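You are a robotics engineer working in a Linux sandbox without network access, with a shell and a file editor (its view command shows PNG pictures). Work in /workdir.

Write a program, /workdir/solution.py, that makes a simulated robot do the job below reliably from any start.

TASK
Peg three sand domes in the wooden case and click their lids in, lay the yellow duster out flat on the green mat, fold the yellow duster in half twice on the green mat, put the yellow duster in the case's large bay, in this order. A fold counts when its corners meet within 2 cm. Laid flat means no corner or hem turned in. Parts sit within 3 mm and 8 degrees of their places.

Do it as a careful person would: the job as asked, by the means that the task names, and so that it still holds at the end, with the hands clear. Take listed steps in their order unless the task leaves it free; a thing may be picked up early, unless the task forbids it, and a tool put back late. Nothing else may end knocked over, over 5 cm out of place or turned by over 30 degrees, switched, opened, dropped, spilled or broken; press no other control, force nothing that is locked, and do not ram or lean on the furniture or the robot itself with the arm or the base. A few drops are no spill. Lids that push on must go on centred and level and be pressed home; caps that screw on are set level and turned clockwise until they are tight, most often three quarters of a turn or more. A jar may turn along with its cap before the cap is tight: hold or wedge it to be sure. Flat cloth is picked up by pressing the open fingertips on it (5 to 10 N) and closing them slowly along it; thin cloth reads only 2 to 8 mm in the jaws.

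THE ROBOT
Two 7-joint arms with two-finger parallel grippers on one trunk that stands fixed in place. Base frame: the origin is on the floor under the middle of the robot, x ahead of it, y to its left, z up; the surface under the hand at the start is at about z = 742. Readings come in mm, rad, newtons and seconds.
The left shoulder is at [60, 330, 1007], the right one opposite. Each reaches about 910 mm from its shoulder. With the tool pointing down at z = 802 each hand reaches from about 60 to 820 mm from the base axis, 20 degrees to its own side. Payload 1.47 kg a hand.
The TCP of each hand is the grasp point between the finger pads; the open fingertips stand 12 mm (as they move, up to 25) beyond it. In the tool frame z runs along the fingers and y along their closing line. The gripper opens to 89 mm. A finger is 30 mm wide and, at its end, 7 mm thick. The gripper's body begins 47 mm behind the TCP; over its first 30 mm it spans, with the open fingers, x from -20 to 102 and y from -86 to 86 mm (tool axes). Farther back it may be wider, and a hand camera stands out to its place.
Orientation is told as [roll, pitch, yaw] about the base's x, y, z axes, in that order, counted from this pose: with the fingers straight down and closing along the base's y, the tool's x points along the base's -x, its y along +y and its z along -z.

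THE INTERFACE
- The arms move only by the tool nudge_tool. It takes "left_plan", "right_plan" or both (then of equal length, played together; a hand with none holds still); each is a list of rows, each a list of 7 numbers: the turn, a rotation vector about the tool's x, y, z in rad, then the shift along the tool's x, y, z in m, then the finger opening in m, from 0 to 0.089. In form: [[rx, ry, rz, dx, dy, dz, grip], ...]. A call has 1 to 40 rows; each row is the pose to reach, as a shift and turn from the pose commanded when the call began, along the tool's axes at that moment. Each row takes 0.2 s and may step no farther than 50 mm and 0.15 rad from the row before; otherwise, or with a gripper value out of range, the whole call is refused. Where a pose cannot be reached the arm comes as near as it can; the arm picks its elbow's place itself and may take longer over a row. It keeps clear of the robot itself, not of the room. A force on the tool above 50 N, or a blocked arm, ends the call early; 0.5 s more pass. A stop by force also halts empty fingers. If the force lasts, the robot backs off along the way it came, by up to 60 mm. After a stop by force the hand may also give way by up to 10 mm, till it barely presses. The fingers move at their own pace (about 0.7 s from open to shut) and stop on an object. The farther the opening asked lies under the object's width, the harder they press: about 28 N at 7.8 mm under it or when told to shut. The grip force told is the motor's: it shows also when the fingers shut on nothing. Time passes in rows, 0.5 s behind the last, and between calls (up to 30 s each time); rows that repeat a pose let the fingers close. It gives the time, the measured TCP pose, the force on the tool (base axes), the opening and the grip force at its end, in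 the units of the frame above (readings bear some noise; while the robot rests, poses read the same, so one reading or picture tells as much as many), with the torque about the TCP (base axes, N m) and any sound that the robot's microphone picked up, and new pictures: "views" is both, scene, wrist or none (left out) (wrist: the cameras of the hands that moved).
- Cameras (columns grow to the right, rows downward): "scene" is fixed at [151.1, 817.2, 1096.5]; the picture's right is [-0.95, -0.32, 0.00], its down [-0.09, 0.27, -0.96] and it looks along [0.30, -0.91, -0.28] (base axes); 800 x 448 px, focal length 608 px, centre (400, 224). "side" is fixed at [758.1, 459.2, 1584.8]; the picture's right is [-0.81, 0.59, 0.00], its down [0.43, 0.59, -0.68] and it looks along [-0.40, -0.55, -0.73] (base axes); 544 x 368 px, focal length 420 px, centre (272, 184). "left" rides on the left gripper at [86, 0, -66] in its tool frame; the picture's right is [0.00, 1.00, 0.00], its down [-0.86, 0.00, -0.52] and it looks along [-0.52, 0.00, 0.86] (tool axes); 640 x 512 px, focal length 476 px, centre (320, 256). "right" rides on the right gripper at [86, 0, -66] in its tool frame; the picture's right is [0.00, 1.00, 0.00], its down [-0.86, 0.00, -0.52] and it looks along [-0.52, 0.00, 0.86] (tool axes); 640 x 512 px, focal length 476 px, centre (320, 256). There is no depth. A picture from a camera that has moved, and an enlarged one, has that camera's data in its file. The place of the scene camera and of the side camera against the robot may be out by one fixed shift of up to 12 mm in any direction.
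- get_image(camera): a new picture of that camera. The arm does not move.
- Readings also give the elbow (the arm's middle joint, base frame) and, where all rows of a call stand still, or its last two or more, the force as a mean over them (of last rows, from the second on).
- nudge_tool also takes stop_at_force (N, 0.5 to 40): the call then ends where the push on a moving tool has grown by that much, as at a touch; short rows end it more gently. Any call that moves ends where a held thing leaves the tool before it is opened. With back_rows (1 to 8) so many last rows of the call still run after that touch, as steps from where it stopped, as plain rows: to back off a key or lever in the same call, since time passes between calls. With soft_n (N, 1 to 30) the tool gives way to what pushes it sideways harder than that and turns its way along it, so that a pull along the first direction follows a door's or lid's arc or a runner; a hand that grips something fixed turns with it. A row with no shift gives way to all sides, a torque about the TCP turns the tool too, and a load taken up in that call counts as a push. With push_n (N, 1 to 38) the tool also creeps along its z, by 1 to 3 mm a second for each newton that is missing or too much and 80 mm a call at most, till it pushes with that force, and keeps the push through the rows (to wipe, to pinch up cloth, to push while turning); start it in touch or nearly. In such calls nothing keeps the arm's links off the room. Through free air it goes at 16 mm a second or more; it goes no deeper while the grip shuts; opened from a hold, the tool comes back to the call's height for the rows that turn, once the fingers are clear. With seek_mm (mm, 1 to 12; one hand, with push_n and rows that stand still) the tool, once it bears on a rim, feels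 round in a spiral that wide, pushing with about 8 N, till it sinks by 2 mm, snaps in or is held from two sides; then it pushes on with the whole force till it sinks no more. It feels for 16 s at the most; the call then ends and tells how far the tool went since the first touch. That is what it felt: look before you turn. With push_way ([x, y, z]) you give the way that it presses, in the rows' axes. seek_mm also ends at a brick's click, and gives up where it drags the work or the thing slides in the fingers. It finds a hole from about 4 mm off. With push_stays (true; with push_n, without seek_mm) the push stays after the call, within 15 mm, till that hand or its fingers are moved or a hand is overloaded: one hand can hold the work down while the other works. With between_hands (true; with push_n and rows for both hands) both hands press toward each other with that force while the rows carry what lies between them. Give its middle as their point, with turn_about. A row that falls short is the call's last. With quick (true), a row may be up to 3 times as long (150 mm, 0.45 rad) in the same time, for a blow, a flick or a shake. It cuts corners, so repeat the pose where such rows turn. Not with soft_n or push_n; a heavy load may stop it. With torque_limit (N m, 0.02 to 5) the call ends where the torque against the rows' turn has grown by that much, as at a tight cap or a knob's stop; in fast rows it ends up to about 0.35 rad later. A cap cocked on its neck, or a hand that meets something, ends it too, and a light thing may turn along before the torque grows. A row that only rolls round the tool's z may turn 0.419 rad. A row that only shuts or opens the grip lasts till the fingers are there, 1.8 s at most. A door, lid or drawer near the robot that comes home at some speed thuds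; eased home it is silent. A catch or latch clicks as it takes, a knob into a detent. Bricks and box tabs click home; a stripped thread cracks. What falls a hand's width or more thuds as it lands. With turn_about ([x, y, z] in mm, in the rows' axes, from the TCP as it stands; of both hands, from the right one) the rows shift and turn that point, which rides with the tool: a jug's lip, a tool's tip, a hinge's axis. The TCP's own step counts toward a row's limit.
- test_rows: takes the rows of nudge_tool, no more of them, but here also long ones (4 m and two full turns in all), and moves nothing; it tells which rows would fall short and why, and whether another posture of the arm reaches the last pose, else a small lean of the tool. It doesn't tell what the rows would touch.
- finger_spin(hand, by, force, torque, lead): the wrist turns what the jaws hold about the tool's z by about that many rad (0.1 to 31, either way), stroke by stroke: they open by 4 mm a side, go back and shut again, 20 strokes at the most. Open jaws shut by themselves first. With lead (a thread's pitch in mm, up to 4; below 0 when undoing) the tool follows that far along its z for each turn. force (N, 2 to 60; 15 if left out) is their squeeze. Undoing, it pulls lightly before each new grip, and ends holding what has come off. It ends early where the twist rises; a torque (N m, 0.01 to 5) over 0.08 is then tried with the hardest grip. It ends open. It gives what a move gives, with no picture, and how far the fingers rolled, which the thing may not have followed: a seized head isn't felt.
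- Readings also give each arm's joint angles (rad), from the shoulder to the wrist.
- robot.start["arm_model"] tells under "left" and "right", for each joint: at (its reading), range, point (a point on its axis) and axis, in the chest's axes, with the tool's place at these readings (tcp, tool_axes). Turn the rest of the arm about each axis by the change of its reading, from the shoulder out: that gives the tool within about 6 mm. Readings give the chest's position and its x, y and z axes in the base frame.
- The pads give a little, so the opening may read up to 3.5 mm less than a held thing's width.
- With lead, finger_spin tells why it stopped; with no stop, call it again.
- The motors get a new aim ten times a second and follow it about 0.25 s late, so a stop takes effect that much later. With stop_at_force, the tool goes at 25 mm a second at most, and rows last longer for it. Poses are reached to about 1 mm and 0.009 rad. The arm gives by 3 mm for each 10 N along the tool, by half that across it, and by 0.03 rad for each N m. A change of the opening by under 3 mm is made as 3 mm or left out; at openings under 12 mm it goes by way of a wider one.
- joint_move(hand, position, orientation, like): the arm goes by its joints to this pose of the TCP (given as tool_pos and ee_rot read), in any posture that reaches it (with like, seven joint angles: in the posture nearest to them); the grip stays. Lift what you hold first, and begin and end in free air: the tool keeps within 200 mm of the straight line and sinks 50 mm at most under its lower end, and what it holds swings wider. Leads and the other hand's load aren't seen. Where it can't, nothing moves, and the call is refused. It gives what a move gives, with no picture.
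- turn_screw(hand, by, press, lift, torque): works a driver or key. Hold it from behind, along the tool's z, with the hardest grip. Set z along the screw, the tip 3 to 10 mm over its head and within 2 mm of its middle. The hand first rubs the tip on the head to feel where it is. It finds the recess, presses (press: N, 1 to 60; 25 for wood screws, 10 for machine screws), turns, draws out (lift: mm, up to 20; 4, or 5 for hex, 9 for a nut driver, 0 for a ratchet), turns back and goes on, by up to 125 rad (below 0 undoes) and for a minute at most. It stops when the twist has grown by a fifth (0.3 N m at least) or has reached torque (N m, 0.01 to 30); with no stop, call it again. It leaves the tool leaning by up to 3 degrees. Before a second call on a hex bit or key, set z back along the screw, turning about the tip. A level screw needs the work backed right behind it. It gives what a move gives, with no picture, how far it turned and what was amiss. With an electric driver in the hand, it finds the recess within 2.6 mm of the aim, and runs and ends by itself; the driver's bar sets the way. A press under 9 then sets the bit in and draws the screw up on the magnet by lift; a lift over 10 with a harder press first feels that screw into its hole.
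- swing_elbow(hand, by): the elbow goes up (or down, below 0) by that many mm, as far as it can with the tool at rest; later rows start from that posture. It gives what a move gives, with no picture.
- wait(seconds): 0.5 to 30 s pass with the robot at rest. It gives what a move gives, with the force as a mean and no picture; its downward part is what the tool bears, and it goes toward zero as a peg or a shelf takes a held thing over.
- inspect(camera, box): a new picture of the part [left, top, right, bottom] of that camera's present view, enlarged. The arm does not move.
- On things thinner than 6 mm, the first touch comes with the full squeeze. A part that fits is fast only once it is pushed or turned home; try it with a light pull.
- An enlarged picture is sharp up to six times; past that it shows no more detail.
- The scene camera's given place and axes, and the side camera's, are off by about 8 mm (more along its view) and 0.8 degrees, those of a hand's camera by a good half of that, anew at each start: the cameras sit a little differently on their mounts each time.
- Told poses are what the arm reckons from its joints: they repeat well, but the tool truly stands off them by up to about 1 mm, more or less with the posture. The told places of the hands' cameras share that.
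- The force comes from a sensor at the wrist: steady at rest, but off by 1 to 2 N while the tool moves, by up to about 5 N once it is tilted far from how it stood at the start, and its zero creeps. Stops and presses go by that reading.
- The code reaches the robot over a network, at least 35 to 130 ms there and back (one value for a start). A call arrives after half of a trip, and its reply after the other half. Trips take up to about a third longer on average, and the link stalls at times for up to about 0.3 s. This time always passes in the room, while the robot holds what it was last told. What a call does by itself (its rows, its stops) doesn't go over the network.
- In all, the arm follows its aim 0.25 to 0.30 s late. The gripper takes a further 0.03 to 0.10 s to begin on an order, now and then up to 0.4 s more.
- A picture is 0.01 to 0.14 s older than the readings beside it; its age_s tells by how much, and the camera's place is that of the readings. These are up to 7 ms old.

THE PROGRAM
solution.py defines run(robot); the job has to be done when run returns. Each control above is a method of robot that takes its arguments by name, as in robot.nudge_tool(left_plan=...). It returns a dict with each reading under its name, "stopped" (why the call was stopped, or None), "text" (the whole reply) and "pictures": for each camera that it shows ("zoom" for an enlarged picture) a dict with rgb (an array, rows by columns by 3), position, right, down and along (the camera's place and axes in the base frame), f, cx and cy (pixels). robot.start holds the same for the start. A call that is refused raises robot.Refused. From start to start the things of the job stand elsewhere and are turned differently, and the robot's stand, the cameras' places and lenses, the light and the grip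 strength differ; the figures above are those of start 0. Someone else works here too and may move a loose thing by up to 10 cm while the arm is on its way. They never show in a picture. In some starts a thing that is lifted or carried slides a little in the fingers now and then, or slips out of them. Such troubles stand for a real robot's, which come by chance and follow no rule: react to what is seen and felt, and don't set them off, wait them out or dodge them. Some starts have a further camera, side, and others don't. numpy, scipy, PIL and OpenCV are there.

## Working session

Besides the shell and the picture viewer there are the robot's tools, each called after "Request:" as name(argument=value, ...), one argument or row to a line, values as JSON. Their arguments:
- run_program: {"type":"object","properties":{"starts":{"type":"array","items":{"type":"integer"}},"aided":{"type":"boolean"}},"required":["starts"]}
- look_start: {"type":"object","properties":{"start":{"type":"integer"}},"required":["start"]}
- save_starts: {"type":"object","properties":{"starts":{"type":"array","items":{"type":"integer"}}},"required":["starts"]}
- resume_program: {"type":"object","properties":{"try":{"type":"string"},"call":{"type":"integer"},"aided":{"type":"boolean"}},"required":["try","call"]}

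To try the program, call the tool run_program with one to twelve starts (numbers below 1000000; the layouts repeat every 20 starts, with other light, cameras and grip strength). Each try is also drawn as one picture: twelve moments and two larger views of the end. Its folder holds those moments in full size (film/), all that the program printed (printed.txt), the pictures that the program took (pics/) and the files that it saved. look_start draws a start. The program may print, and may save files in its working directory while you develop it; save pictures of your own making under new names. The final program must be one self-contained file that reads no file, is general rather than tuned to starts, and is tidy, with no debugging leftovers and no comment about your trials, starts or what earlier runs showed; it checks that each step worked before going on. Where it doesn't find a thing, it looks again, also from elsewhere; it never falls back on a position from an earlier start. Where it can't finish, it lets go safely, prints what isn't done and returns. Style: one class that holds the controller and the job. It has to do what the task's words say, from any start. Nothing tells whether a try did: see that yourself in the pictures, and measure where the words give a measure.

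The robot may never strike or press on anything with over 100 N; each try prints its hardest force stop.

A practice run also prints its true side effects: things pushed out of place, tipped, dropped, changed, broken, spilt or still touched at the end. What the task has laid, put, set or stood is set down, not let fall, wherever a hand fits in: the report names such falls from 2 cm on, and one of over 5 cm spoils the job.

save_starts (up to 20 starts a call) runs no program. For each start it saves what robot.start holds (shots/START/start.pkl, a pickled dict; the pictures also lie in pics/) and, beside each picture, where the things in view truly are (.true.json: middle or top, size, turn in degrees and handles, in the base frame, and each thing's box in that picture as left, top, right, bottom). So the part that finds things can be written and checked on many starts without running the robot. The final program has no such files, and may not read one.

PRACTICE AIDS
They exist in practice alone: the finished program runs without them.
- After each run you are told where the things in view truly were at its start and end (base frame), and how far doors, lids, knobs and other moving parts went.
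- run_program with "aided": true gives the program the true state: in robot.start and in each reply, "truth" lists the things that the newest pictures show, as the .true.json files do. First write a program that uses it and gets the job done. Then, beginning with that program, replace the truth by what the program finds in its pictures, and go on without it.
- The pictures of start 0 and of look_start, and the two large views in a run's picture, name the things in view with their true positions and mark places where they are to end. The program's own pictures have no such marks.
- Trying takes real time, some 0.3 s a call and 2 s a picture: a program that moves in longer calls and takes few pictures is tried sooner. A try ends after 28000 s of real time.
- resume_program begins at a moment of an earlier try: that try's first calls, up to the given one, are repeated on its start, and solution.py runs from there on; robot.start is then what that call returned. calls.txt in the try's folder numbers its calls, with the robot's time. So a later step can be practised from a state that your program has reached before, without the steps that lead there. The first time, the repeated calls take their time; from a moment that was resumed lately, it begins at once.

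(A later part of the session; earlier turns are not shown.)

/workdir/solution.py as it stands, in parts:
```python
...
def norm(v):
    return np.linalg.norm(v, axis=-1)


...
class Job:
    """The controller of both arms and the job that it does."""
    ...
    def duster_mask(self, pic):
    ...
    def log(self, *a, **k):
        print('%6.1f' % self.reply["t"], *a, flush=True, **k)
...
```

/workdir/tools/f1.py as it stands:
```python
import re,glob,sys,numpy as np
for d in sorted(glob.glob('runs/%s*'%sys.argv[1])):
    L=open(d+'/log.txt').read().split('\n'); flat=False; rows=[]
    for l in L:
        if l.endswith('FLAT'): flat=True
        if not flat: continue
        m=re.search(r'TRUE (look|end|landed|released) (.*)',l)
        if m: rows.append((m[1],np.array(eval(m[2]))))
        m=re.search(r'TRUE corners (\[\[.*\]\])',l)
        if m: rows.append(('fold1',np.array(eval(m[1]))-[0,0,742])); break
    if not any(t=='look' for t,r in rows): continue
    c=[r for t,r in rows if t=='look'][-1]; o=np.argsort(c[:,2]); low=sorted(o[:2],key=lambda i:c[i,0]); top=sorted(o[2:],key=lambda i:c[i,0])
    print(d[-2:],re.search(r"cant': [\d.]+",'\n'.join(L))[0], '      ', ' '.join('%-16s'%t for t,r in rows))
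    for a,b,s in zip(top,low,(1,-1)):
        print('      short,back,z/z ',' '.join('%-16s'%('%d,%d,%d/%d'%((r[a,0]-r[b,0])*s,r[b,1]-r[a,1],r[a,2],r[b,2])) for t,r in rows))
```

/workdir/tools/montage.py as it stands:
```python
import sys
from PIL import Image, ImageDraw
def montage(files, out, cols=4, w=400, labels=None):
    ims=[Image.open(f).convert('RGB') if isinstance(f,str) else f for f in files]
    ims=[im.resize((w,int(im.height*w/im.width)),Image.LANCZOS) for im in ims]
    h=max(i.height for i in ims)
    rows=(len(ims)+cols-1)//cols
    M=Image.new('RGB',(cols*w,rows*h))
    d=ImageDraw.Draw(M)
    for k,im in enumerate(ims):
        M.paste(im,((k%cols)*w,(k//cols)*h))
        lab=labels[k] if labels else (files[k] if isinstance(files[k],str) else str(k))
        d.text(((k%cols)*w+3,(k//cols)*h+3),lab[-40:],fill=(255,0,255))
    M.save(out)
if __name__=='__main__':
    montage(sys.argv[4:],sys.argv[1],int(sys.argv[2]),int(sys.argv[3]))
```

```bash
cd /workdir; for s in 63 67 75 61 64; do echo == $s; grep -E "GAPS|TRUE (pinched|end)" runs/044_start$s/log.txt | cut -c1-150 | tail -n +3| grep -v "patted\|slid"; done; python3 tools/montage.py tmp/a.png 3 640 runs/044_start{63,67}/p*_{baypat,bay}_left.png runs/044_start63/p*pinched*.png
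```

```text
== 63
 418.4 GAPS fold1 [[166, 2, 6], [163, 0, 5], [-167, -1, 1], [-161, -1, 11]] near [4.0, 4.0, 12.0, 12.0] max 333
 434.4   TRUE pinched [[740, -90, 7], [738, -92, 5], [416, -105, 26], [422, -107, 34]]
 451.0   TRUE pinched [[737, -90, 7], [734, -91, 5], [416, -105, 25], [420, -105, 35]]
 462.5   TRUE end [[738, -91, 9], [735, -92, 7], [732, -135, 32], [726, -127, 33]]
 466.8 GAPS freed [[3, 6, 9], [1, 4, 6], [-6, -12, 39], [1, 2, 22]] near [4.0, 4.0, 24.0, 13.0] max 38
 478.3 GAPS smoothed [[3, -4, 5], [0, -5, 4], [-6, 12, 18], [4, -2, 7]] near [3.0, 3.0, 20.0, 3.0] max 23
 499.6 GAPS rightside [[0, -1, 5], [-2, -2, 3], [2, 3, 19], [0, 1, 10]] near [4.0, 4.0, 9.0, 5.0] max 17
 503.0 GAPS fold2 [[0, -1, 5], [-2, -2, 3], [2, 3, 19], [0, 1, 10]] near [4.0, 4.0, 9.0, 5.0] max 17
 540.1   TRUE pinched [[524, -32, 29], [512, -27, 21], [520, -38, 59], [520, -37, 42]]
 553.0   TRUE pinched [[525, -31, 28], [514, -28, 20], [522, -29, 58], [521, -32, 42]]
 566.4   TRUE end [[504, 205, 29], [492, 208, 21], [502, 213, 58], [501, 206, 43]]
 570.1 GAPS freed [[13, -7, 7], [-14, -6, 8], [-2, 9, 41], [4, 4, 14]] near [16.0, 21.0, 28.0, 16.0] max 40
 585.0 GAPS baypat [[8, -4, 7], [-12, -8, 9], [0, 10, 14], [4, 3, 7]] near [8.0, 20.0, 11.0, 8.0] max 23
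 587.4 GAPS bay [[8, -4, 7], [-12, -8, 9], [0, 10, 14], [4, 3, 7]] near [8.0, 20.0, 11.0, 8.0] max 23
== 67
 389.0 GAPS fold1 [[159, -5, 5], [-152, 12, 1], [-151, 11, 3], [143, -19, 3]] near [21.0, 2.0, 2.0, 21.0] max 311
 409.1   TRUE pinched [[712, -145, 5], [409, -143, 24], [409, -145, 45], [695, -159, 3]]
 420.5   TRUE pinched [[710, -145, 5], [410, -144, 23], [407, -142, 44], [693, -159, 3]]
 431.4   TRUE end [[711, -146, 5], [699, -194, 36], [693, -177, 45], [694, -160, 2]]
 435.5 GAPS freed [[2, 12, 5], [4, -9, 27], [8, -2, 9], [-14, -2, 3]] near [16.0, 20.0, 16.0, 21.0] max 31
 446.6 GAPS smoothed [[0, 10, 4], [8, -1, 18], [7, -4, 6], [-16, -4, 3]] near [16.0, 12.0, 12.0, 21.0] max 28
 469.5 GAPS rightside [[0, 10, 4], [8, -1, 17], [8, -4, 6], [-16, -4, 3]] near [16.0, 11.0, 11.0, 21.0] max 27
 472.6 GAPS fold2 [[0, 10, 4], [8, -1, 17], [8, -4, 6], [-16, -4, 3]] near [16.0, 11.0, 11.0, 21.0] max 27
 515.2   TRUE pinched [[502, -97, 44], [505, -95, 46], [500, -96, 49], [488, -108, 31]]
 533.9   TRUE pinched [[503, -95, 45], [506, -92, 46], [502, -92, 49], [489, -107, 34]]
 546.3   TRUE end [[540, 155, 42], [544, 159, 42], [540, 160, 45], [528, 140, 35]]
 550.0 GAPS freed [[13, -6, 16], [-4, 11, 28], [-2, 7, 18], [-8, -13, 10]] near [20.0, 11.0, 11.0, 22.0] max 30
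 564.5 GAPS baypat [[10, -5, 14], [-2, 11, 16], [0, 7, 10], [-7, -12, 8]] near [16.0, 7.0, 7.0, 19.0] max 25
 566.9 GAPS bay [[10, -5, 14], [-2, 11, 16], [0, 7, 10], [-7, -12, 8]] near [16.0, 7.0, 7.0, 19.0] max 25
== 75
 536.8 GAPS fold1 [[-167, 2, 1], [-162, 2, 3], [166, -3, 10], [163, -1, 10]] near [5.0, 5.0, 4.0, 4.0] max 333
 555.1   TRUE pinched [[459, -58, 30], [463, -59, 30], [783, -47, 10], [780, -46, 10]]
 567.8   TRUE pinched [[458, -58, 30], [462, -58, 31], [781, -48, 11], [778, -47, 11]]
 578.4   TRUE end [[773, -89, 30], [773, -90, 30], [777, -48, 12], [775, -47, 12]]
 582.5 GAPS freed [[2, -6, 18], [2, 1, 21], [-1, 0, 4], [-2, 4, 4]] near [8.0, 8.0, 4.0, 4.0] max 18
 593.8 GAPS smoothed [[2, -5, 13], [2, 3, 15], [-2, -1, 4], [-4, 2, 4]] near [8.0, 8.0, 4.0, 4.0] max 13
 616.2 GAPS rightside [[3, -5, 12], [2, 4, 14], [-2, -1, 4], [-4, 2, 4]] near [9.0, 9.0, 4.0, 4.0] max 13
 619.5 GAPS fold2 [[3, -5, 12], [2, 4, 14], [-2, -1, 4], [-4, 2, 4]] near [9.0, 9.0, 4.0, 4.0] max 13
 658.7   TRUE pinched [[550, -2, 51], [555, 6, 44], [554, 5, 26], [561, 5, 9]]
 673.3   TRUE pinched [[552, 4, 51], [556, 10, 42], [554, 4, 25], [567, 1, 9]]
 687.6   TRUE end [[650, 257, 51], [655, 261, 41], [652, 252, 25], [580, 183, 7]]
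 691.3 GAPS freed [[16, 27, 17], [24, 25, 11], [27, 7, 7], [-66, -60, 7]] near [10.0, 10.0, 19.0, 115.0] max 124
 705.9 GAPS baypat [[13, 36, 13], [24, 31, 7], [31, -4, 7], [-68, -62, 7]] near [13.0, 13.0, 36.0, 115.0] max 131
 708.1 GAPS bay [[13, 36, 13], [24, 31, 7], [31, -4, 7], [-68, -62, 7]] near [13.0, 13.0, 36.0, 115.0] max 131
== 61
 198.1 GAPS fold1 [[-148, 13, 1], [156, -8, 3], [152, -8, 1], [-160, 3, 7]] near [17.0, 4.0, 4.0, 17.0] max 317
 213.4   TRUE pinched [[401, -196, 33], [702, -200, 3], [698, -200, 1], [401, -197, 39]]
 225.9   TRUE pinched [[400, -194, 34], [697, -202, 3], [693, -201, 1], [399, -194, 40]]
 236.1   TRUE end [[678, -237, 33], [699, -202, 4], [694, -201, 1], [677, -233, 35]]
 240.1 GAPS freed [[-10, -1, 32], [10, 0, 4], [6, 1, 1], [-6, 0, 37]] near [6.0, 6.0, 6.0, 6.0] max 38
 251.1 GAPS smoothed [[5, 4, 9], [-1, -10, 2], [-7, -10, 1], [2, 16, 15]] near [15.0, 6.0, 6.0, 15.0] max 31
 270.9 GAPS rightside [[6, 4, 9], [-1, -11, 3], [-6, -10, 1], [0, 16, 14]] near [14.0, 5.0, 5.0, 14.0] max 30
 275.9 GAPS fold2 [[6, 4, 9], [-1, -11, 3], [-6, -10, 1], [0, 16, 14]] near [14.0, 5.0, 5.0, 14.0] max 30
== 64
 384.1 GAPS fold1 [[155, 4, 3], [-155, -3, 1], [-154, -5, 5], [155, 4, 13]] near [10.0, 5.0, 5.0, 10.0] max 310
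 399.7   TRUE pinched [[687, -185, 3], [391, -205, 25], [394, -208, 57], [685, -185, 15]]
 412.5   TRUE pinched [[677, -187, 3], [391, -206, 26], [389, -201, 57], [674, -187, 15]]
 423.1   TRUE end [[680, -189, 2], [667, -225, 32], [655, -196, 42], [678, -188, 15]]
 427.2 GAPS freed [[-4, 5, 2], [0, -8, 23], [12, -4, 1], [-6, 6, 13]] near [11.0, 18.0, 18.0, 11.0] max 25
 438.4 GAPS smoothed [[-8, 4, 1], [2, 0, 14], [14, -8, 1], [-8, 4, 10]] near [9.0, 11.0, 19.0, 9.0] max 26
 458.6 GAPS rightside [[-7, 3, 1], [2, -1, 14], [14, -8, 1], [-8, 5, 9]] near [8.0, 13.0, 19.0, 8.0] max 27
 462.6 GAPS fold2 [[-7, 3, 1], [2, -1, 14], [14, -8, 1], [-8, 5, 9]] near [8.0, 13.0, 19.0, 8.0] max 27
 498.9   TRUE pinched [[494, -138, 4], [487, -147, 45], [499, -138, 26], [490, -144, 26]]
 511.3   TRUE pinched [[495, -133, 4], [488, -144, 46], [499, -138, 25], [491, -144, 26]]
 524.3   TRUE end [[429, 118, 7], [492, 104, 48], [502, 104, 27], [494, 97, 30]]
 527.8 GAPS freed [[-56, 2, 7], [19, 12, 18], [20, 12, 7], [18, -28, 8]] near [76.0, 11.0, 11.0, 40.0] max 80
 544.1 GAPS baypat [[-61, 2, 7], [19, 16, 13], [30, 12, 7], [13, -30, 8]] near [81.0, 13.0, 13.0, 46.0] max 92
 546.4 GAPS bay [[-61, 2, 7], [19, 16, 13], [30, 12, 7], [13, -30, 8]] near [81.0, 13.0, 13.0, 46.0] max 92
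```

View /workdir/tmp/a.png

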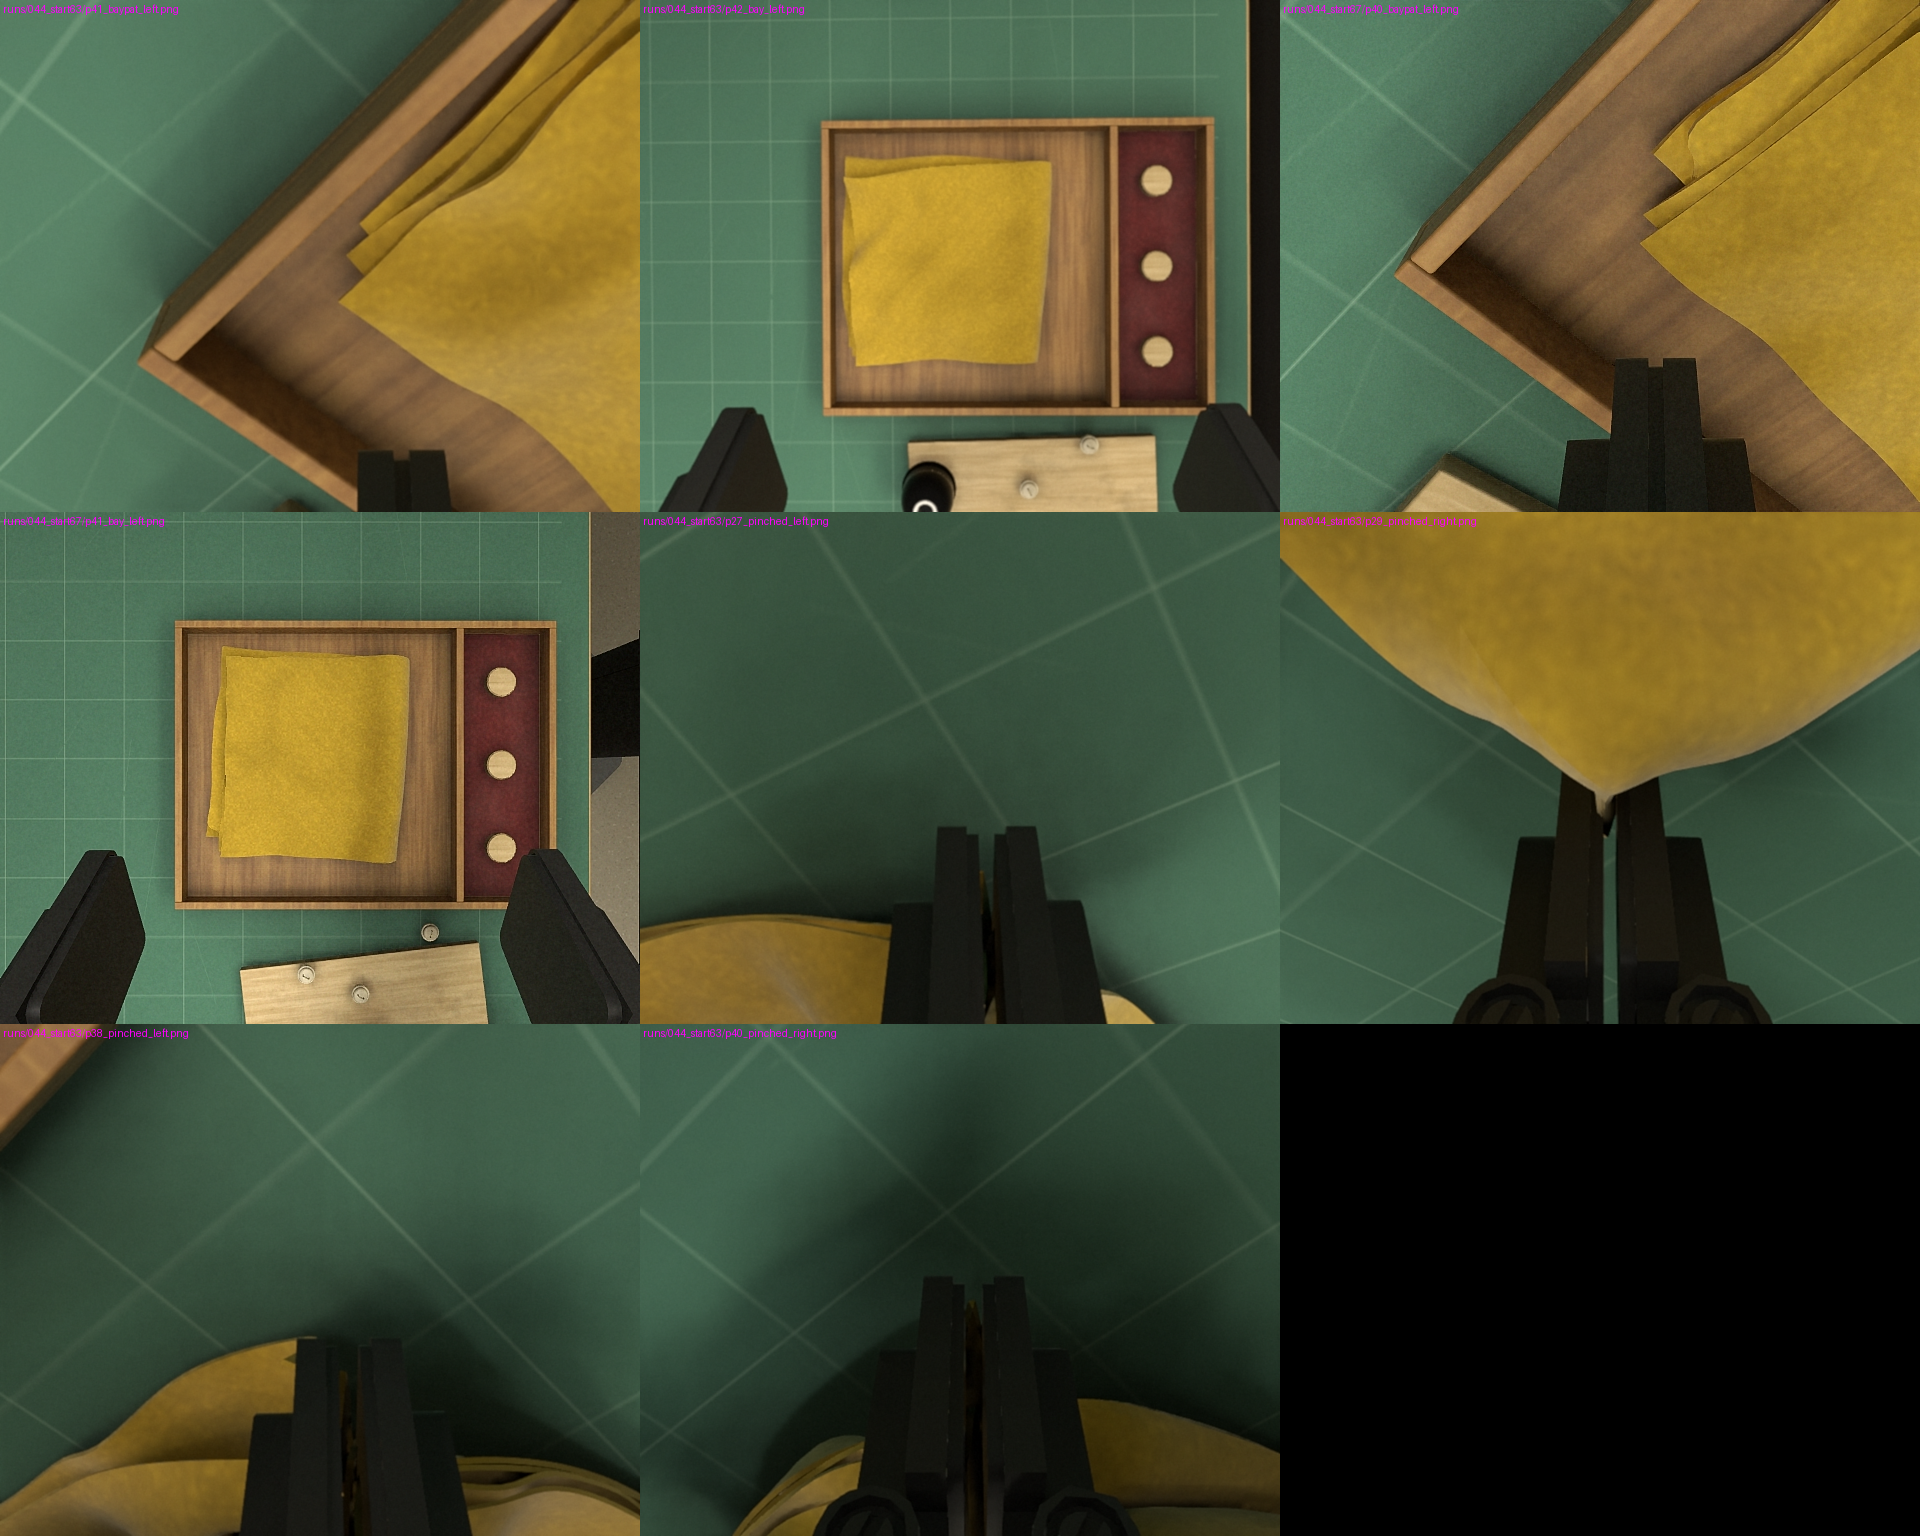

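```bash
cd /workdir; for r in 036 032; do echo == $r; grep -n "def stow" -A26 runs/${r}_start33/solution.py | cut -c6-200 | sed '/def [a-r]/,$d'; sed -n '/GAPS fold2/,$p' runs/${r}_start33/log.txt | grep -v PIC | cut -c1-190; done
```

```text
== 036
    def stow(self, square):
        """Hangs the folded duster by the ends of its last crease and lays it in the bay from the far wall on."""
        inward = heading(self.case[2])
        hem, held = self.hem_of(square, -inward), self.mode['held']
        goal = {h: placed([BAY_OFFSET - hem.length / 2, SIGN[h] * hem.breadth / 2], self.case) for h in HANDS}
        hang = CASE_FLOOR + hem.length - held
        legs = [self.stance(hem.corners, hem.inward, [(40, TABLE + 70), (90, hang - 15), (120, hang + 45)])] + [
            self.stance(goal, inward, way) for way in ([(hem.length - 20, hang + 50)], [(hem.length + 5, hang + 20), (hem.length - 30, hang - 10)],
                                                       [(held + 45, hang - 65), (held + 6, CASE_FLOOR + 30), (held, CASE_FLOOR + 12)])]
        self.take_corners(hem, self.mode['grips4'], legs)
        for leg, step in zip(legs, (25, 25, 15, 15)):
            self.carry(leg, step=step, hold=2)
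            if self.mode['film']: self.true_corners('leg'); self.peek(self.fingertip('left') - UP * 40, 130, 'leg')  #dbg
        self.set_free(34)
 240.2 GAPS fold2 [[-9, -8, 1], [-4, 6, 18], [27, -3, 1], [-15, 4, 7]] near [15.0, 16.0, 36.0, 15.0] max 43
 240.2 lifted cost 0.01 gap 15 [[-3.22, 0.05, -0.05], [-3.22, -0.05, 0.05]]
 240.2   TRUE before [[687, -258, 1], [692, -244, 18], [723, -253, 1], [681, -246, 7]]
 243.8 astride left [-4.01 -0.05  0.06] 0
 246.7 corner left (23, 72) [ 553. -122.] [ 541. -109.]
 250.4 press l [548.3, -117.1, 761.8] o[-4.01, -0.05, 0.05] F[0.3, -0.1, 5.8] w69.3 ff0.0
 254.1 shut l [555.6, -126.3, 767.6] o[-4.01, -0.05, 0.06] F[-1.5, -0.1, 4.9] w2.1 ff21.3
 255.1 lifted l [555.1, -125.8, 790.0] o[-4.01, -0.05, 0.07] F[0.0, -0.2, -0.5] w2.1 ff21.3
 255.1   TRUE pinched [[683, -254, 1], [688, -238, 19], [721, -252, 1], [678, -242, 8]]
 257.7 astride right [-2.44 -0.06 -0.05] 0
 259.6 corner right (23, 72) [ 541. -279.] [ 519. -272.]
 263.1 press r [527.5, -265.6, 760.3] o[-2.44, -0.06, -0.05] F[-1.1, 0.5, 6.2] w73.8 ff0.0
 266.8 shut r [535.8, -257.8, 767.9] o[-2.44, -0.07, -0.05] F[-0.8, 0.1, -0.4] w0.0 ff19.2
 268.0 lifted r [535.5, -258.1, 793.4] o[-2.44, -0.07, -0.05] F[-0.6, 0.4, -0.4] w0.0 ff19.0
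 268.0   TRUE pinched [[681, -254, 1], [685, -238, 21], [715, -254, 1], [675, -242, 8]]
 268.0 astride right [-2.44 -0.06 -0.05] 0
 270.5 corner right (26, 78) [ 519. -272.] [ 523. -267.]
 274.0 press r [534.2, -258.9, 760.0] o[-2.44, -0.05, -0.04] F[1.1, -0.7, 4.2] w75.6 ff0.1
 277.7 shut r [542.4, -249.9, 767.9] o[-2.44, -0.06, -0.05] F[-1.8, 0.1, 2.8] w2.8 ff23.4
 278.7 lifted r [542.9, -250.4, 791.5] o[-2.45, -0.06, -0.05] F[-0.6, 0.3, -0.5] w2.8 ff24.3
 278.7   TRUE pinched [[677, -256, 1], [677, -244, 23], [705, -260, 1], [667, -248, 9]]
 281.2 carry cost 0.20 gap 47 [[-3.22, 0.2, -0.4], [-3.22, 0.0, 0.0]]
 284.2 short left 7.4 0.016 []
 284.2   TRUE leg [[671, -254, 82], [716, -264, 119], [702, -284, 70], [703, -266, 90]]
 284.2 carry cost 0.01 gap 17 [[-3.14, 0.05, -0.05], [-3.14, -0.05, 0.05]]
 287.9   TRUE leg [[602, 4, 83], [648, -8, 120], [631, -26, 72], [632, -8, 92]]
 287.9 carry cost 0.01 gap 17 [[-3.14, 0.05, -0.05], [-3.14, -0.05, 0.05]]
 290.9   TRUE leg [[590, 7, 19], [641, -9, 63], [630, -25, 24], [623, -8, 33]]
 290.9 carry cost 0.01 gap 17 [[-3.14, 0.05, -0.05], [-3.14, -0.05, 0.05]]
 295.1   TRUE leg [[581, 7, 7], [575, -1, 37], [608, -43, 11], [581, -17, 22]]
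 295.1 end l [447.9, 106.9, 787.3] o[-3.14, 0.05, -0.05] F[-0.2, -9.8, 0.0] w2.4 ff22.5 | r [451.4, -6.4, 786.8] o[-3.14, -0.04, 0.05] F[-1.4, 10.0, 0.6] w3.5 ff24.4
 295.1   TRUE end [[581, 7, 7], [575, -1, 37], [608, -43, 11], [581, -17, 22]]
 299.7 short left 7.9 0.022 []
 299.7 short right 8.6 0.016 []
 299.7   TRUE open [[582, 6, 7], [576, 0, 35], [609, -42, 11], [581, -16, 22]]
 307.0 GAPS bay [[-4, 19, 7], [-12, 13, 36], [22, -29, 11], [-6, -3, 22]] near [27.0, 22.0, 39.0, 22.0] max 59
== 032
    def stow(self, square):
        """Hangs the folded duster by its near hems and lays it in the bay from the far wall on."""
        inward = heading(self.case[2])
        hem = self.hem_of(square, -inward, 4)
        origin = placed([BAY_OFFSET - hem.length / 2, hem.breadth / 2], self.case)

 217.3 GAPS fold2 [[-21, -13, 1], [5, 0, 3], [17, 2, 7], [-2, 10, 1]] near [29.0, 12.0, 13.0, 12.0] max 41
 217.3
    PLAN
    cost 0.28 gap 12 [[-6.05, 0.03, -0.11], [-4.48, 0.11, 0.03]]
    cost 0.01 gap 14 [[-6.28, 0.05, 0.0], [-4.71, 0.0, 0.1]]
    cost 0.01 gap 14 [[-6.28, 0.05, 0.0], [-4.71, 0.0, 0.1]]
    cost 0.01 gap 12 [[-6.28, 0.0, 0.0], [-4.71, 0.0, 0.1]]
 217.3   TRUE before [[375, -159, 1], [401, -146, 3], [413, -144, 7], [394, -136, 1]]
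 224.3 press l [387.2, -154.3, 767.9] o[-6.04, 0.02, -0.1] F[-2.1, 2.7, 8.4] w45.1 ff1.7 | r [418.8, -280.7, 768.4] o[-4.48, 0.1, 0.02] F[-2.8, -0.3, 7.5] w44.4 ff1.9
 232.0 shut l [392.2, -173.8, 769.7] o[-6.05, 0.02, -0.1] F[-0.5, 0.0, 1.7] w6.6 ff2.9 | r [439.1, -275.7, 771.3] o[-4.48, 0.11, 0.03] F[-1.6, 0.5, 1.6] w8.0 ff2.6
 233.6 shut l [392.0, -173.9, 772.2] o[-6.05, 0.02, -0.1] F[-0.3, -0.5, 0.4] w3.5 ff23.9 | r [438.8, -275.6, 774.4] o[-4.48, 0.11, 0.03] F[-0.8, 0.7, 1.6] w4.9 ff22.6
 234.6 lifted l [392.1, -173.8, 797.5] o[-6.05, 0.02, -0.1] F[-0.5, -0.2, 0.0] w3.5 ff23.4 | r [437.8, -275.9, 798.9] o[-4.48, 0.11, 0.03] F[-0.5, 0.5, -0.2] w4.5 ff22.9
 234.6   TRUE pinched [[381, -176, 45], [407, -171, 38], [420, -156, 62], [408, -171, 28]]
 234.6 behind left 50.0
 234.6 behind right 33.0
 238.7   TRUE up [[439, -163, 229], [464, -157, 222], [483, -128, 227], [466, -157, 212]]
 242.5   TRUE leg [[559, 96, 204], [586, 97, 198], [607, 121, 203], [588, 98, 188]]
 245.4   TRUE leg [[544, 97, 138], [571, 97, 132], [593, 120, 137], [573, 98, 122]]
 249.2   TRUE leg [[443, 96, 41], [469, 97, 34], [486, 121, 51], [471, 97, 24]]
 249.2 end l [454.5, 94.9, 792.8] o[-6.28, 0.0, 0.0] F[0.3, -0.9, 0.3] w3.5 ff24.0 | r [481.0, -14.1, 794.4] o[-4.71, 0.0, 0.1] F[-1.4, 1.4, -0.6] w4.5 ff22.6
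 253.8   TRUE open [[440, 102, 19], [465, 112, 21], [476, 125, 24], [467, 100, 7]]
 258.8 GAPS bay [[-22, -8, 19], [3, 2, 22], [14, 14, 23], [4, -10, 7]] near [27.0, 16.0, 16.0, 19.0] max 42
```

```bash
cd /workdir; python3 tools/f1.py 044 | cut -c1-220; python3 tools/montage.py tmp/a.png 3 640 $(for s in 66 72 64; do ls runs/044_start$s/p*_astride_left.png | head -1; done) $(for s in 66 72 64; do ls runs/044_start$s/p*_corner_left.png | head -1; done)
```

```text
61 cant': 0.0        look             end              landed           released         fold1           
      short,back,z/z  27,44,34/8       34,1,11/8        45,0,1/9         13,-8,1/8        12,-10,1/7      
      short,back,z/z  60,22,37/1       46,-5,11/1       54,-4,2/1        20,-2,2/1        -4,0,3/1        
63 cant': 0.0        look             end              landed           released         fold1           
      short,back,z/z  36,35,34/1       37,6,9/1         42,3,3/1         8,2,10/1         6,0,11/1        
      short,back,z/z  49,29,26/6       46,7,2/6         53,6,2/6         -3,-1,6/5        -3,-2,6/5       
64 cant': 0.0        look             end              landed           released         fold1           
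      short,back,z/z  38,31,35/1       38,2,11/1        46,2,3/1         3,3,5/1          1,2,5/1         
      short,back,z/z  40,31,39/8       35,3,13/9        44,5,7/7         5,5,14/3         0,0,13/3        
66 cant': 0.04        look             end              landed           released         fold1           
      short,back,z/z  50,20,34/1       41,7,8/1         47,4,3/1         23,12,5/1        19,22,4/1       
      short,back,z/z  31,27,36/7       39,7,12/7        40,8,5/6         -7,5,12/4        -9,4,9/4        
67 cant': 0.0        look             end              landed           released         fold1           
      short,back,z/z  34,45,34/1       46,3,7/1         48,1,2/1         4,0,3/1          1,1,3/1         
      short,back,z/z  67,38,44/8       55,7,17/8        61,12,3/9        18,14,3/5        16,14,3/5       
72 cant': 0.0        look             end              landed           released         fold1           
      short,back,z/z  54,22,34/1       43,-2,9/1        47,-2,3/1        28,-2,4/1        19,3,6/1        
      short,back,z/z  28,36,34/5       38,2,12/5        41,5,4/5         -2,2,7/6         -9,3,7/5        
75 cant': 0.04        look             end              landed           released         fold1           
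      short,back,z/z  39,34,35/5       40,1,10/5        46,1,2/5         8,-2,3/3         5,0,3/1         
      short,back,z/z  49,26,35/9       49,-1,10/9       58,-4,2/9        12,4,16/9        -3,2,10/10      
78 cant': 0.04        look             end              landed           released         fold1           
      short,back,z/z  52,34,34/1       40,3,8/1         46,2,2/1         -1,3,4/1         6,-1,3/1        
      short,back,z/z  24,33,39/1       36,0,13/1        42,3,3/1         2,0,5/1          -2,0,5/1        
```

View /workdir/tmp/a.png

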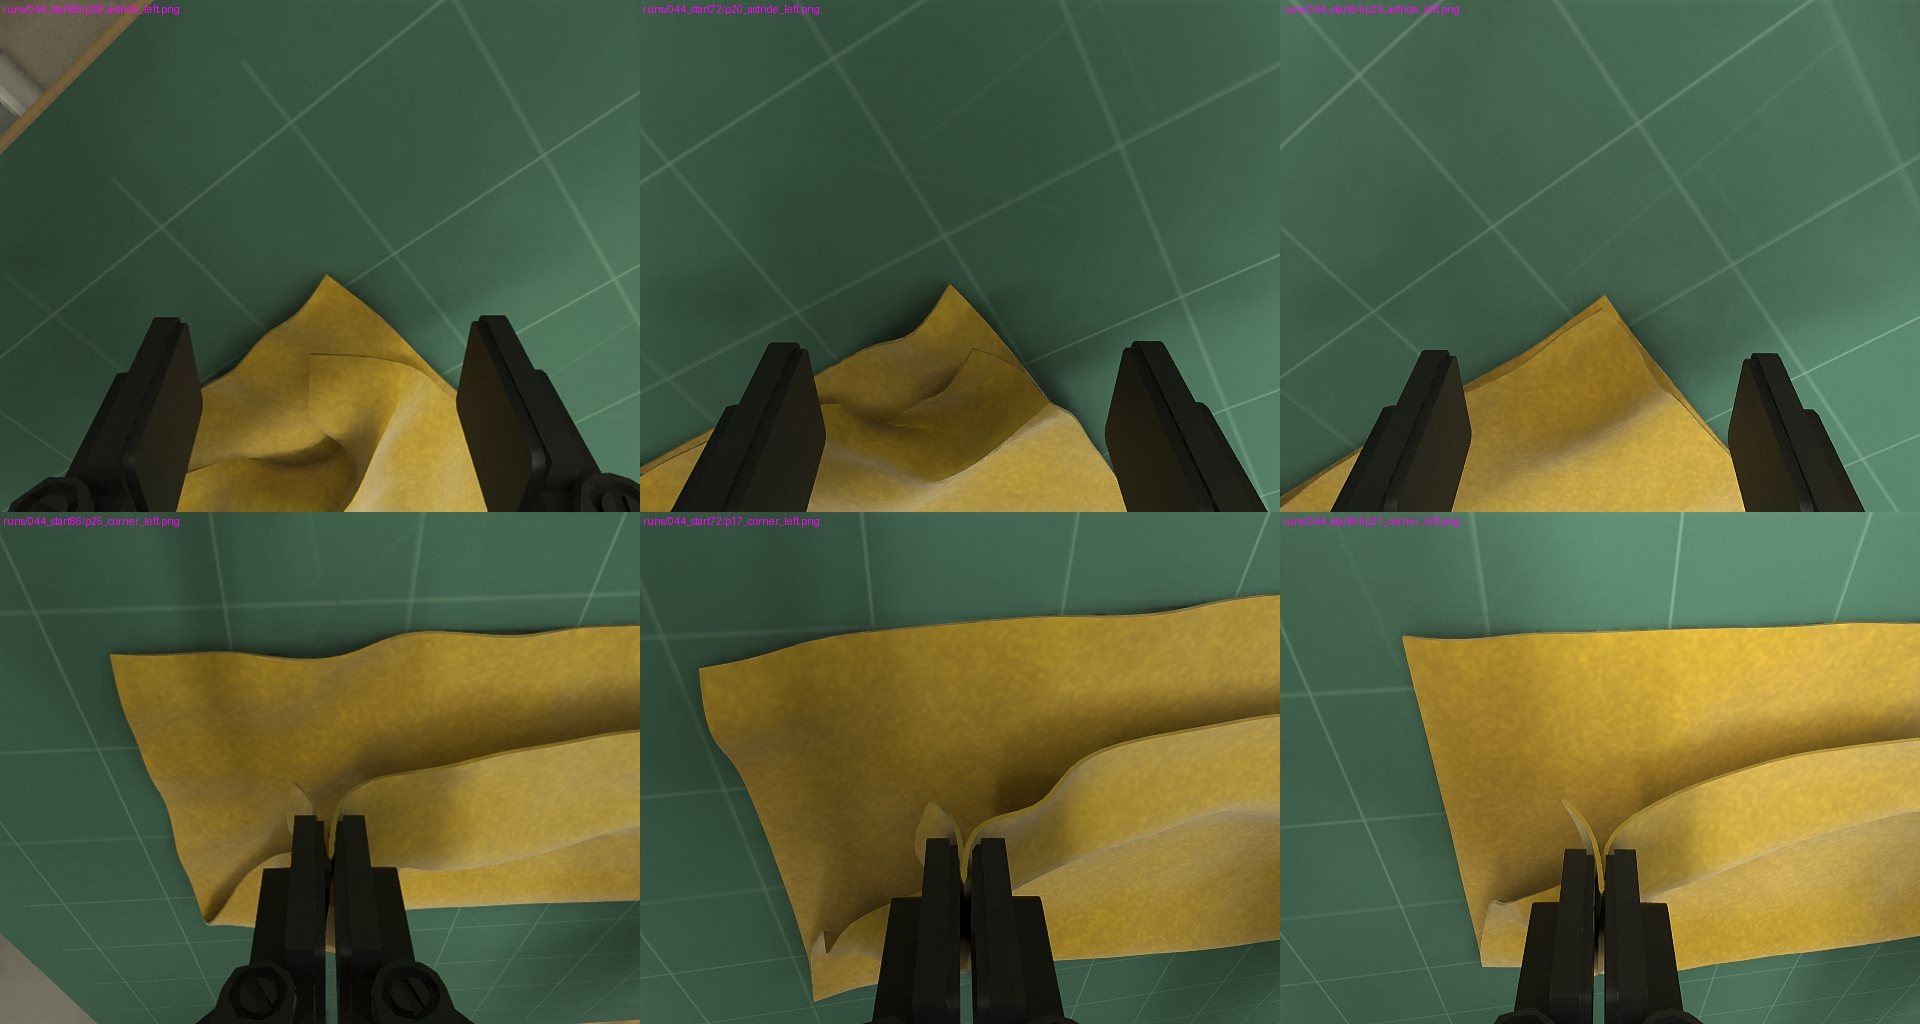

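```bash
cd /workdir; cat tools/seq.py | head -40; cat > tools/crease.py <<'EOF'
import sys,glob,json; sys.path[:0]=['/workdir','/workdir/tools']
from seq import *
import solution as S, cv2
J=S.Job.__new__(S.Job)
def load(f):
    j=json.load(open(f[:-3]+'json')); p={k:(np.array(v) if isinstance(v,list) and k!='truth' else v) for k,v in j.items()}; p['rgb']=np.array(Image.open(f).convert('RGB')); return p
ims=[];labs=[]
for pat in sys.argv[1:]:
  for f in sorted(glob.glob(pat)):
    p=load(f); d=[t for t in p['truth'] if t['name']=='yellow duster'][0]; c=np.array(d['own_corners']); D=np.linalg.norm(c[:,None]-c,axis=-1)
    g=np.sort(D,1)[:,1].max() if 'fold1' in f else D.max()
    m=J.duster_mask(p); mm=np.linalg.norm(p['position']-c.mean(0))/p['f']
    depth=cv2.distanceTransform(m,cv2.DIST_L2,5)*mm
    L=np.log(p['rgb'][...,:2].astype(np.float32).mean(2)+3)
    sm=cv2.GaussianBlur(L,(0,0),1.6/mm)
    s=np.hypot(cv2.Sobel(sm,-1,1,0),cv2.Sobel(sm,-1,0,1))/8/mm*1000
    sc=[round(float(np.sort(s[depth>k])[-15])) for k in (8,12,16,20)]
    print(f.split('runs/')[1],'gap %.0f'%g,sc,'med %.1f'%np.median(s[depth>16]))
    y,x=np.nonzero(m); cy,cx=int(y.mean()),int(x.mean())
    v=(np.clip(s*8*(depth>4),0,255)).astype(np.uint8)
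    ims.append(Image.fromarray(v).crop((cx-180,cy-110,cx+180,cy+110)).convert('RGB')); labs.append(f.split('start')[1][:2]+' %.0f'%g)
montage(ims,'/workdir/tmp/a.png',5,360,labs)
EOF
python3 tools/crease.py 'runs/04[1-4]*/p*_fold1_right.png' 'runs/04[0-4]*/p*_fold2_right.png'
```

```text
import sys,glob,json,re; sys.path[:0]=['/workdir','/workdir/tools']
from solution import *; from util import load; from montage import montage
def ortho(pic,centre,S,size):
    n=int(size*S); k=(np.arange(n)-n/2)/S
    g=np.stack(np.meshgrid(centre[1]-k, centre[0]-k),-1)
    P=np.dstack([g[...,1],g[...,0],np.full(g.shape[:2],744.)]); uv=project(pic,P).astype(np.float32)
    to=lambda p:(int(n/2+S*(centre[1]-p[1])),int(n/2+S*(centre[0]-p[0])))
    return cv2.remap(pic['rgb'],uv[...,0],uv[...,1],cv2.INTER_LINEAR),to
def rounds(d):
    L=[json.loads(l) for l in open(d+'/track.txt')]; out=[]
    for f in sorted(glob.glob(d+'/p*_right.png')):
        j=json.load(open(f[:-3]+'json')); out.append(dict(f=f,t=j.get('t'),truth=[x for x in j.get('truth') or [] if x['name']=='yellow duster'],pin=[],tag=''))
    k=-1
    for l in open(d+'/log.txt'):
        w=l.split()
        if len(w)<2: continue
        if w[1]=='PIC' or (out[0]['t'] is None and w[1] in('ROUND','look')): k+=1
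        if w[1]=='ROUND': out[k]['tag']=w[3]
        if w[1]=='DO': out[k]['tag']+='>'+' '.join(w[2:])[:18]
        if w[1] in('press','shut') and k>=0:
            for m in re.finditer(r'([lr]) (\[[^\]]*\]) o(\[[^\]]*\]) F(\[[^\]]*\]) w([0-9.]+) ff([0-9.]+)',l):
                if w[1]=='press': out[k]['pin'].append(dict(h=m[1],p=np.array(eval(m[2])),o=np.array(eval(m[3])),g=float(m[5]),w=0))
                else: [q for q in out[k]['pin'] if q['h']==m[1]][-1]['w']=float(m[5])
    return out
def draw(r,px,size=480):
    pic=load(r['f']); m=Job.duster_mask(Job.__new__(Job),pic)
    if m is None: c=on_plane(pic,np.array([320,256.]),744)
    else:
        q=on_plane(pic,np.argwhere(m)[::20,::-1],744); c=(q.min(0)+q.max(0))/2
    im,to=ortho(pic,c,px/size,size)
    for t in r['truth']:
        for i,p in enumerate(t['own_corners']):
            cv2.circle(im,to(p),2,(0,0,255),-1); cv2.putText(im,'ABCD'[i],(to(p)[0]+3,to(p)[1]-3),0,0.45,(255,255,255),1)
    for e in r['pin']:
        R=axes_of(e['o']); tip=e['p']+R@FINGERTIP
        for s in(1,-1): cv2.line(im,*[to(tip+R[:,0]*a+R[:,1]*s*(e['g']/2+3)) for a in(15,-15)],(255,0,0),2)
        cv2.putText(im,'%.1f'%e['w'],(to(tip)[0]-10,to(tip)[1]+28),0,0.4,(255,120,120),1)
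    return Image.fromarray(im)
if __name__=='__main__':
  n=int(sys.argv[1]); ims=[];labs=[]
043_start44/p26_fold1_right.png gap 18 [71, 69, 64, 55] med 4.1
043_start45/p27_fold1_right.png gap 23 [141, 141, 141, 141] med 5.1
043_start46/p26_fold1_right.png gap 26 [52, 52, 52, 52] med 3.7
043_start48/p28_fold1_right.png gap 46 [42, 42, 42, 42] med 4.9
043_start50/p20_fold1_right.png gap 16 [23, 16, 14, 14] med 4.2
043_start58/p19_fold1_right.png gap 8 [14, 14, 14, 13] med 4.0
043_start59/p24_fold1_right.png gap 25 [51, 51, 51, 51] med 4.1
044_start61/p16_fold1_right.png gap 17 [26, 21, 16, 16] med 4.3
044_start63/p25_fold1_right.png gap 12 [20, 15, 15, 15] med 3.7
044_start64/p23_fold1_right.png gap 10 [15, 15, 15, 14] med 4.0
044_start66/p27_fold1_right.png gap 29 [56, 56, 56, 56] med 3.9
044_start67/p24_fold1_right.png gap 21 [17, 12, 11, 11] med 3.4
044_start72/p19_fold1_right.png gap 20 [64, 64, 64, 62] med 4.7
044_start75/p26_fold1_right.png gap 5 [27, 16, 14, 14] med 4.1
044_start78/p27_fold1_right.png gap 6 [16, 13, 13, 12] med 3.6
040_start33/p01_fold2_right.png gap 17 [79, 26, 19, 17] med 4.1
043_start45/p35_fold2_right.png gap 33 [25, 20, 17, 15] med 4.9
043_start46/p34_fold2_right.png gap 202 [88, 88, 88, 88] med 4.6
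043_start50/p28_fold2_right.png gap 20 [101, 101, 101, 101] med 5.6
043_start58/p27_fold2_right.png gap 21 [108, 106, 106, 106] med 5.2
044_start61/p25_fold2_right.png gap 30 [39, 38, 37, 36] med 4.9
044_start63/p34_fold2_right.png gap 17 [41, 14, 13, 13] med 3.7
044_start64/p32_fold2_right.png gap 27 [26, 21, 15, 14] med 4.3
044_start66/p36_fold2_right.png gap 181 [76, 76, 34, 29] med 4.6
044_start67/p33_fold2_right.png gap 27 [18, 13, 13, 13] med 3.9
044_start72/p28_fold2_right.png gap 155 [66, 34, 29, 25] med 4.9
044_start75/p35_fold2_right.png gap 13 [35, 16, 15, 15] med 4.5
```

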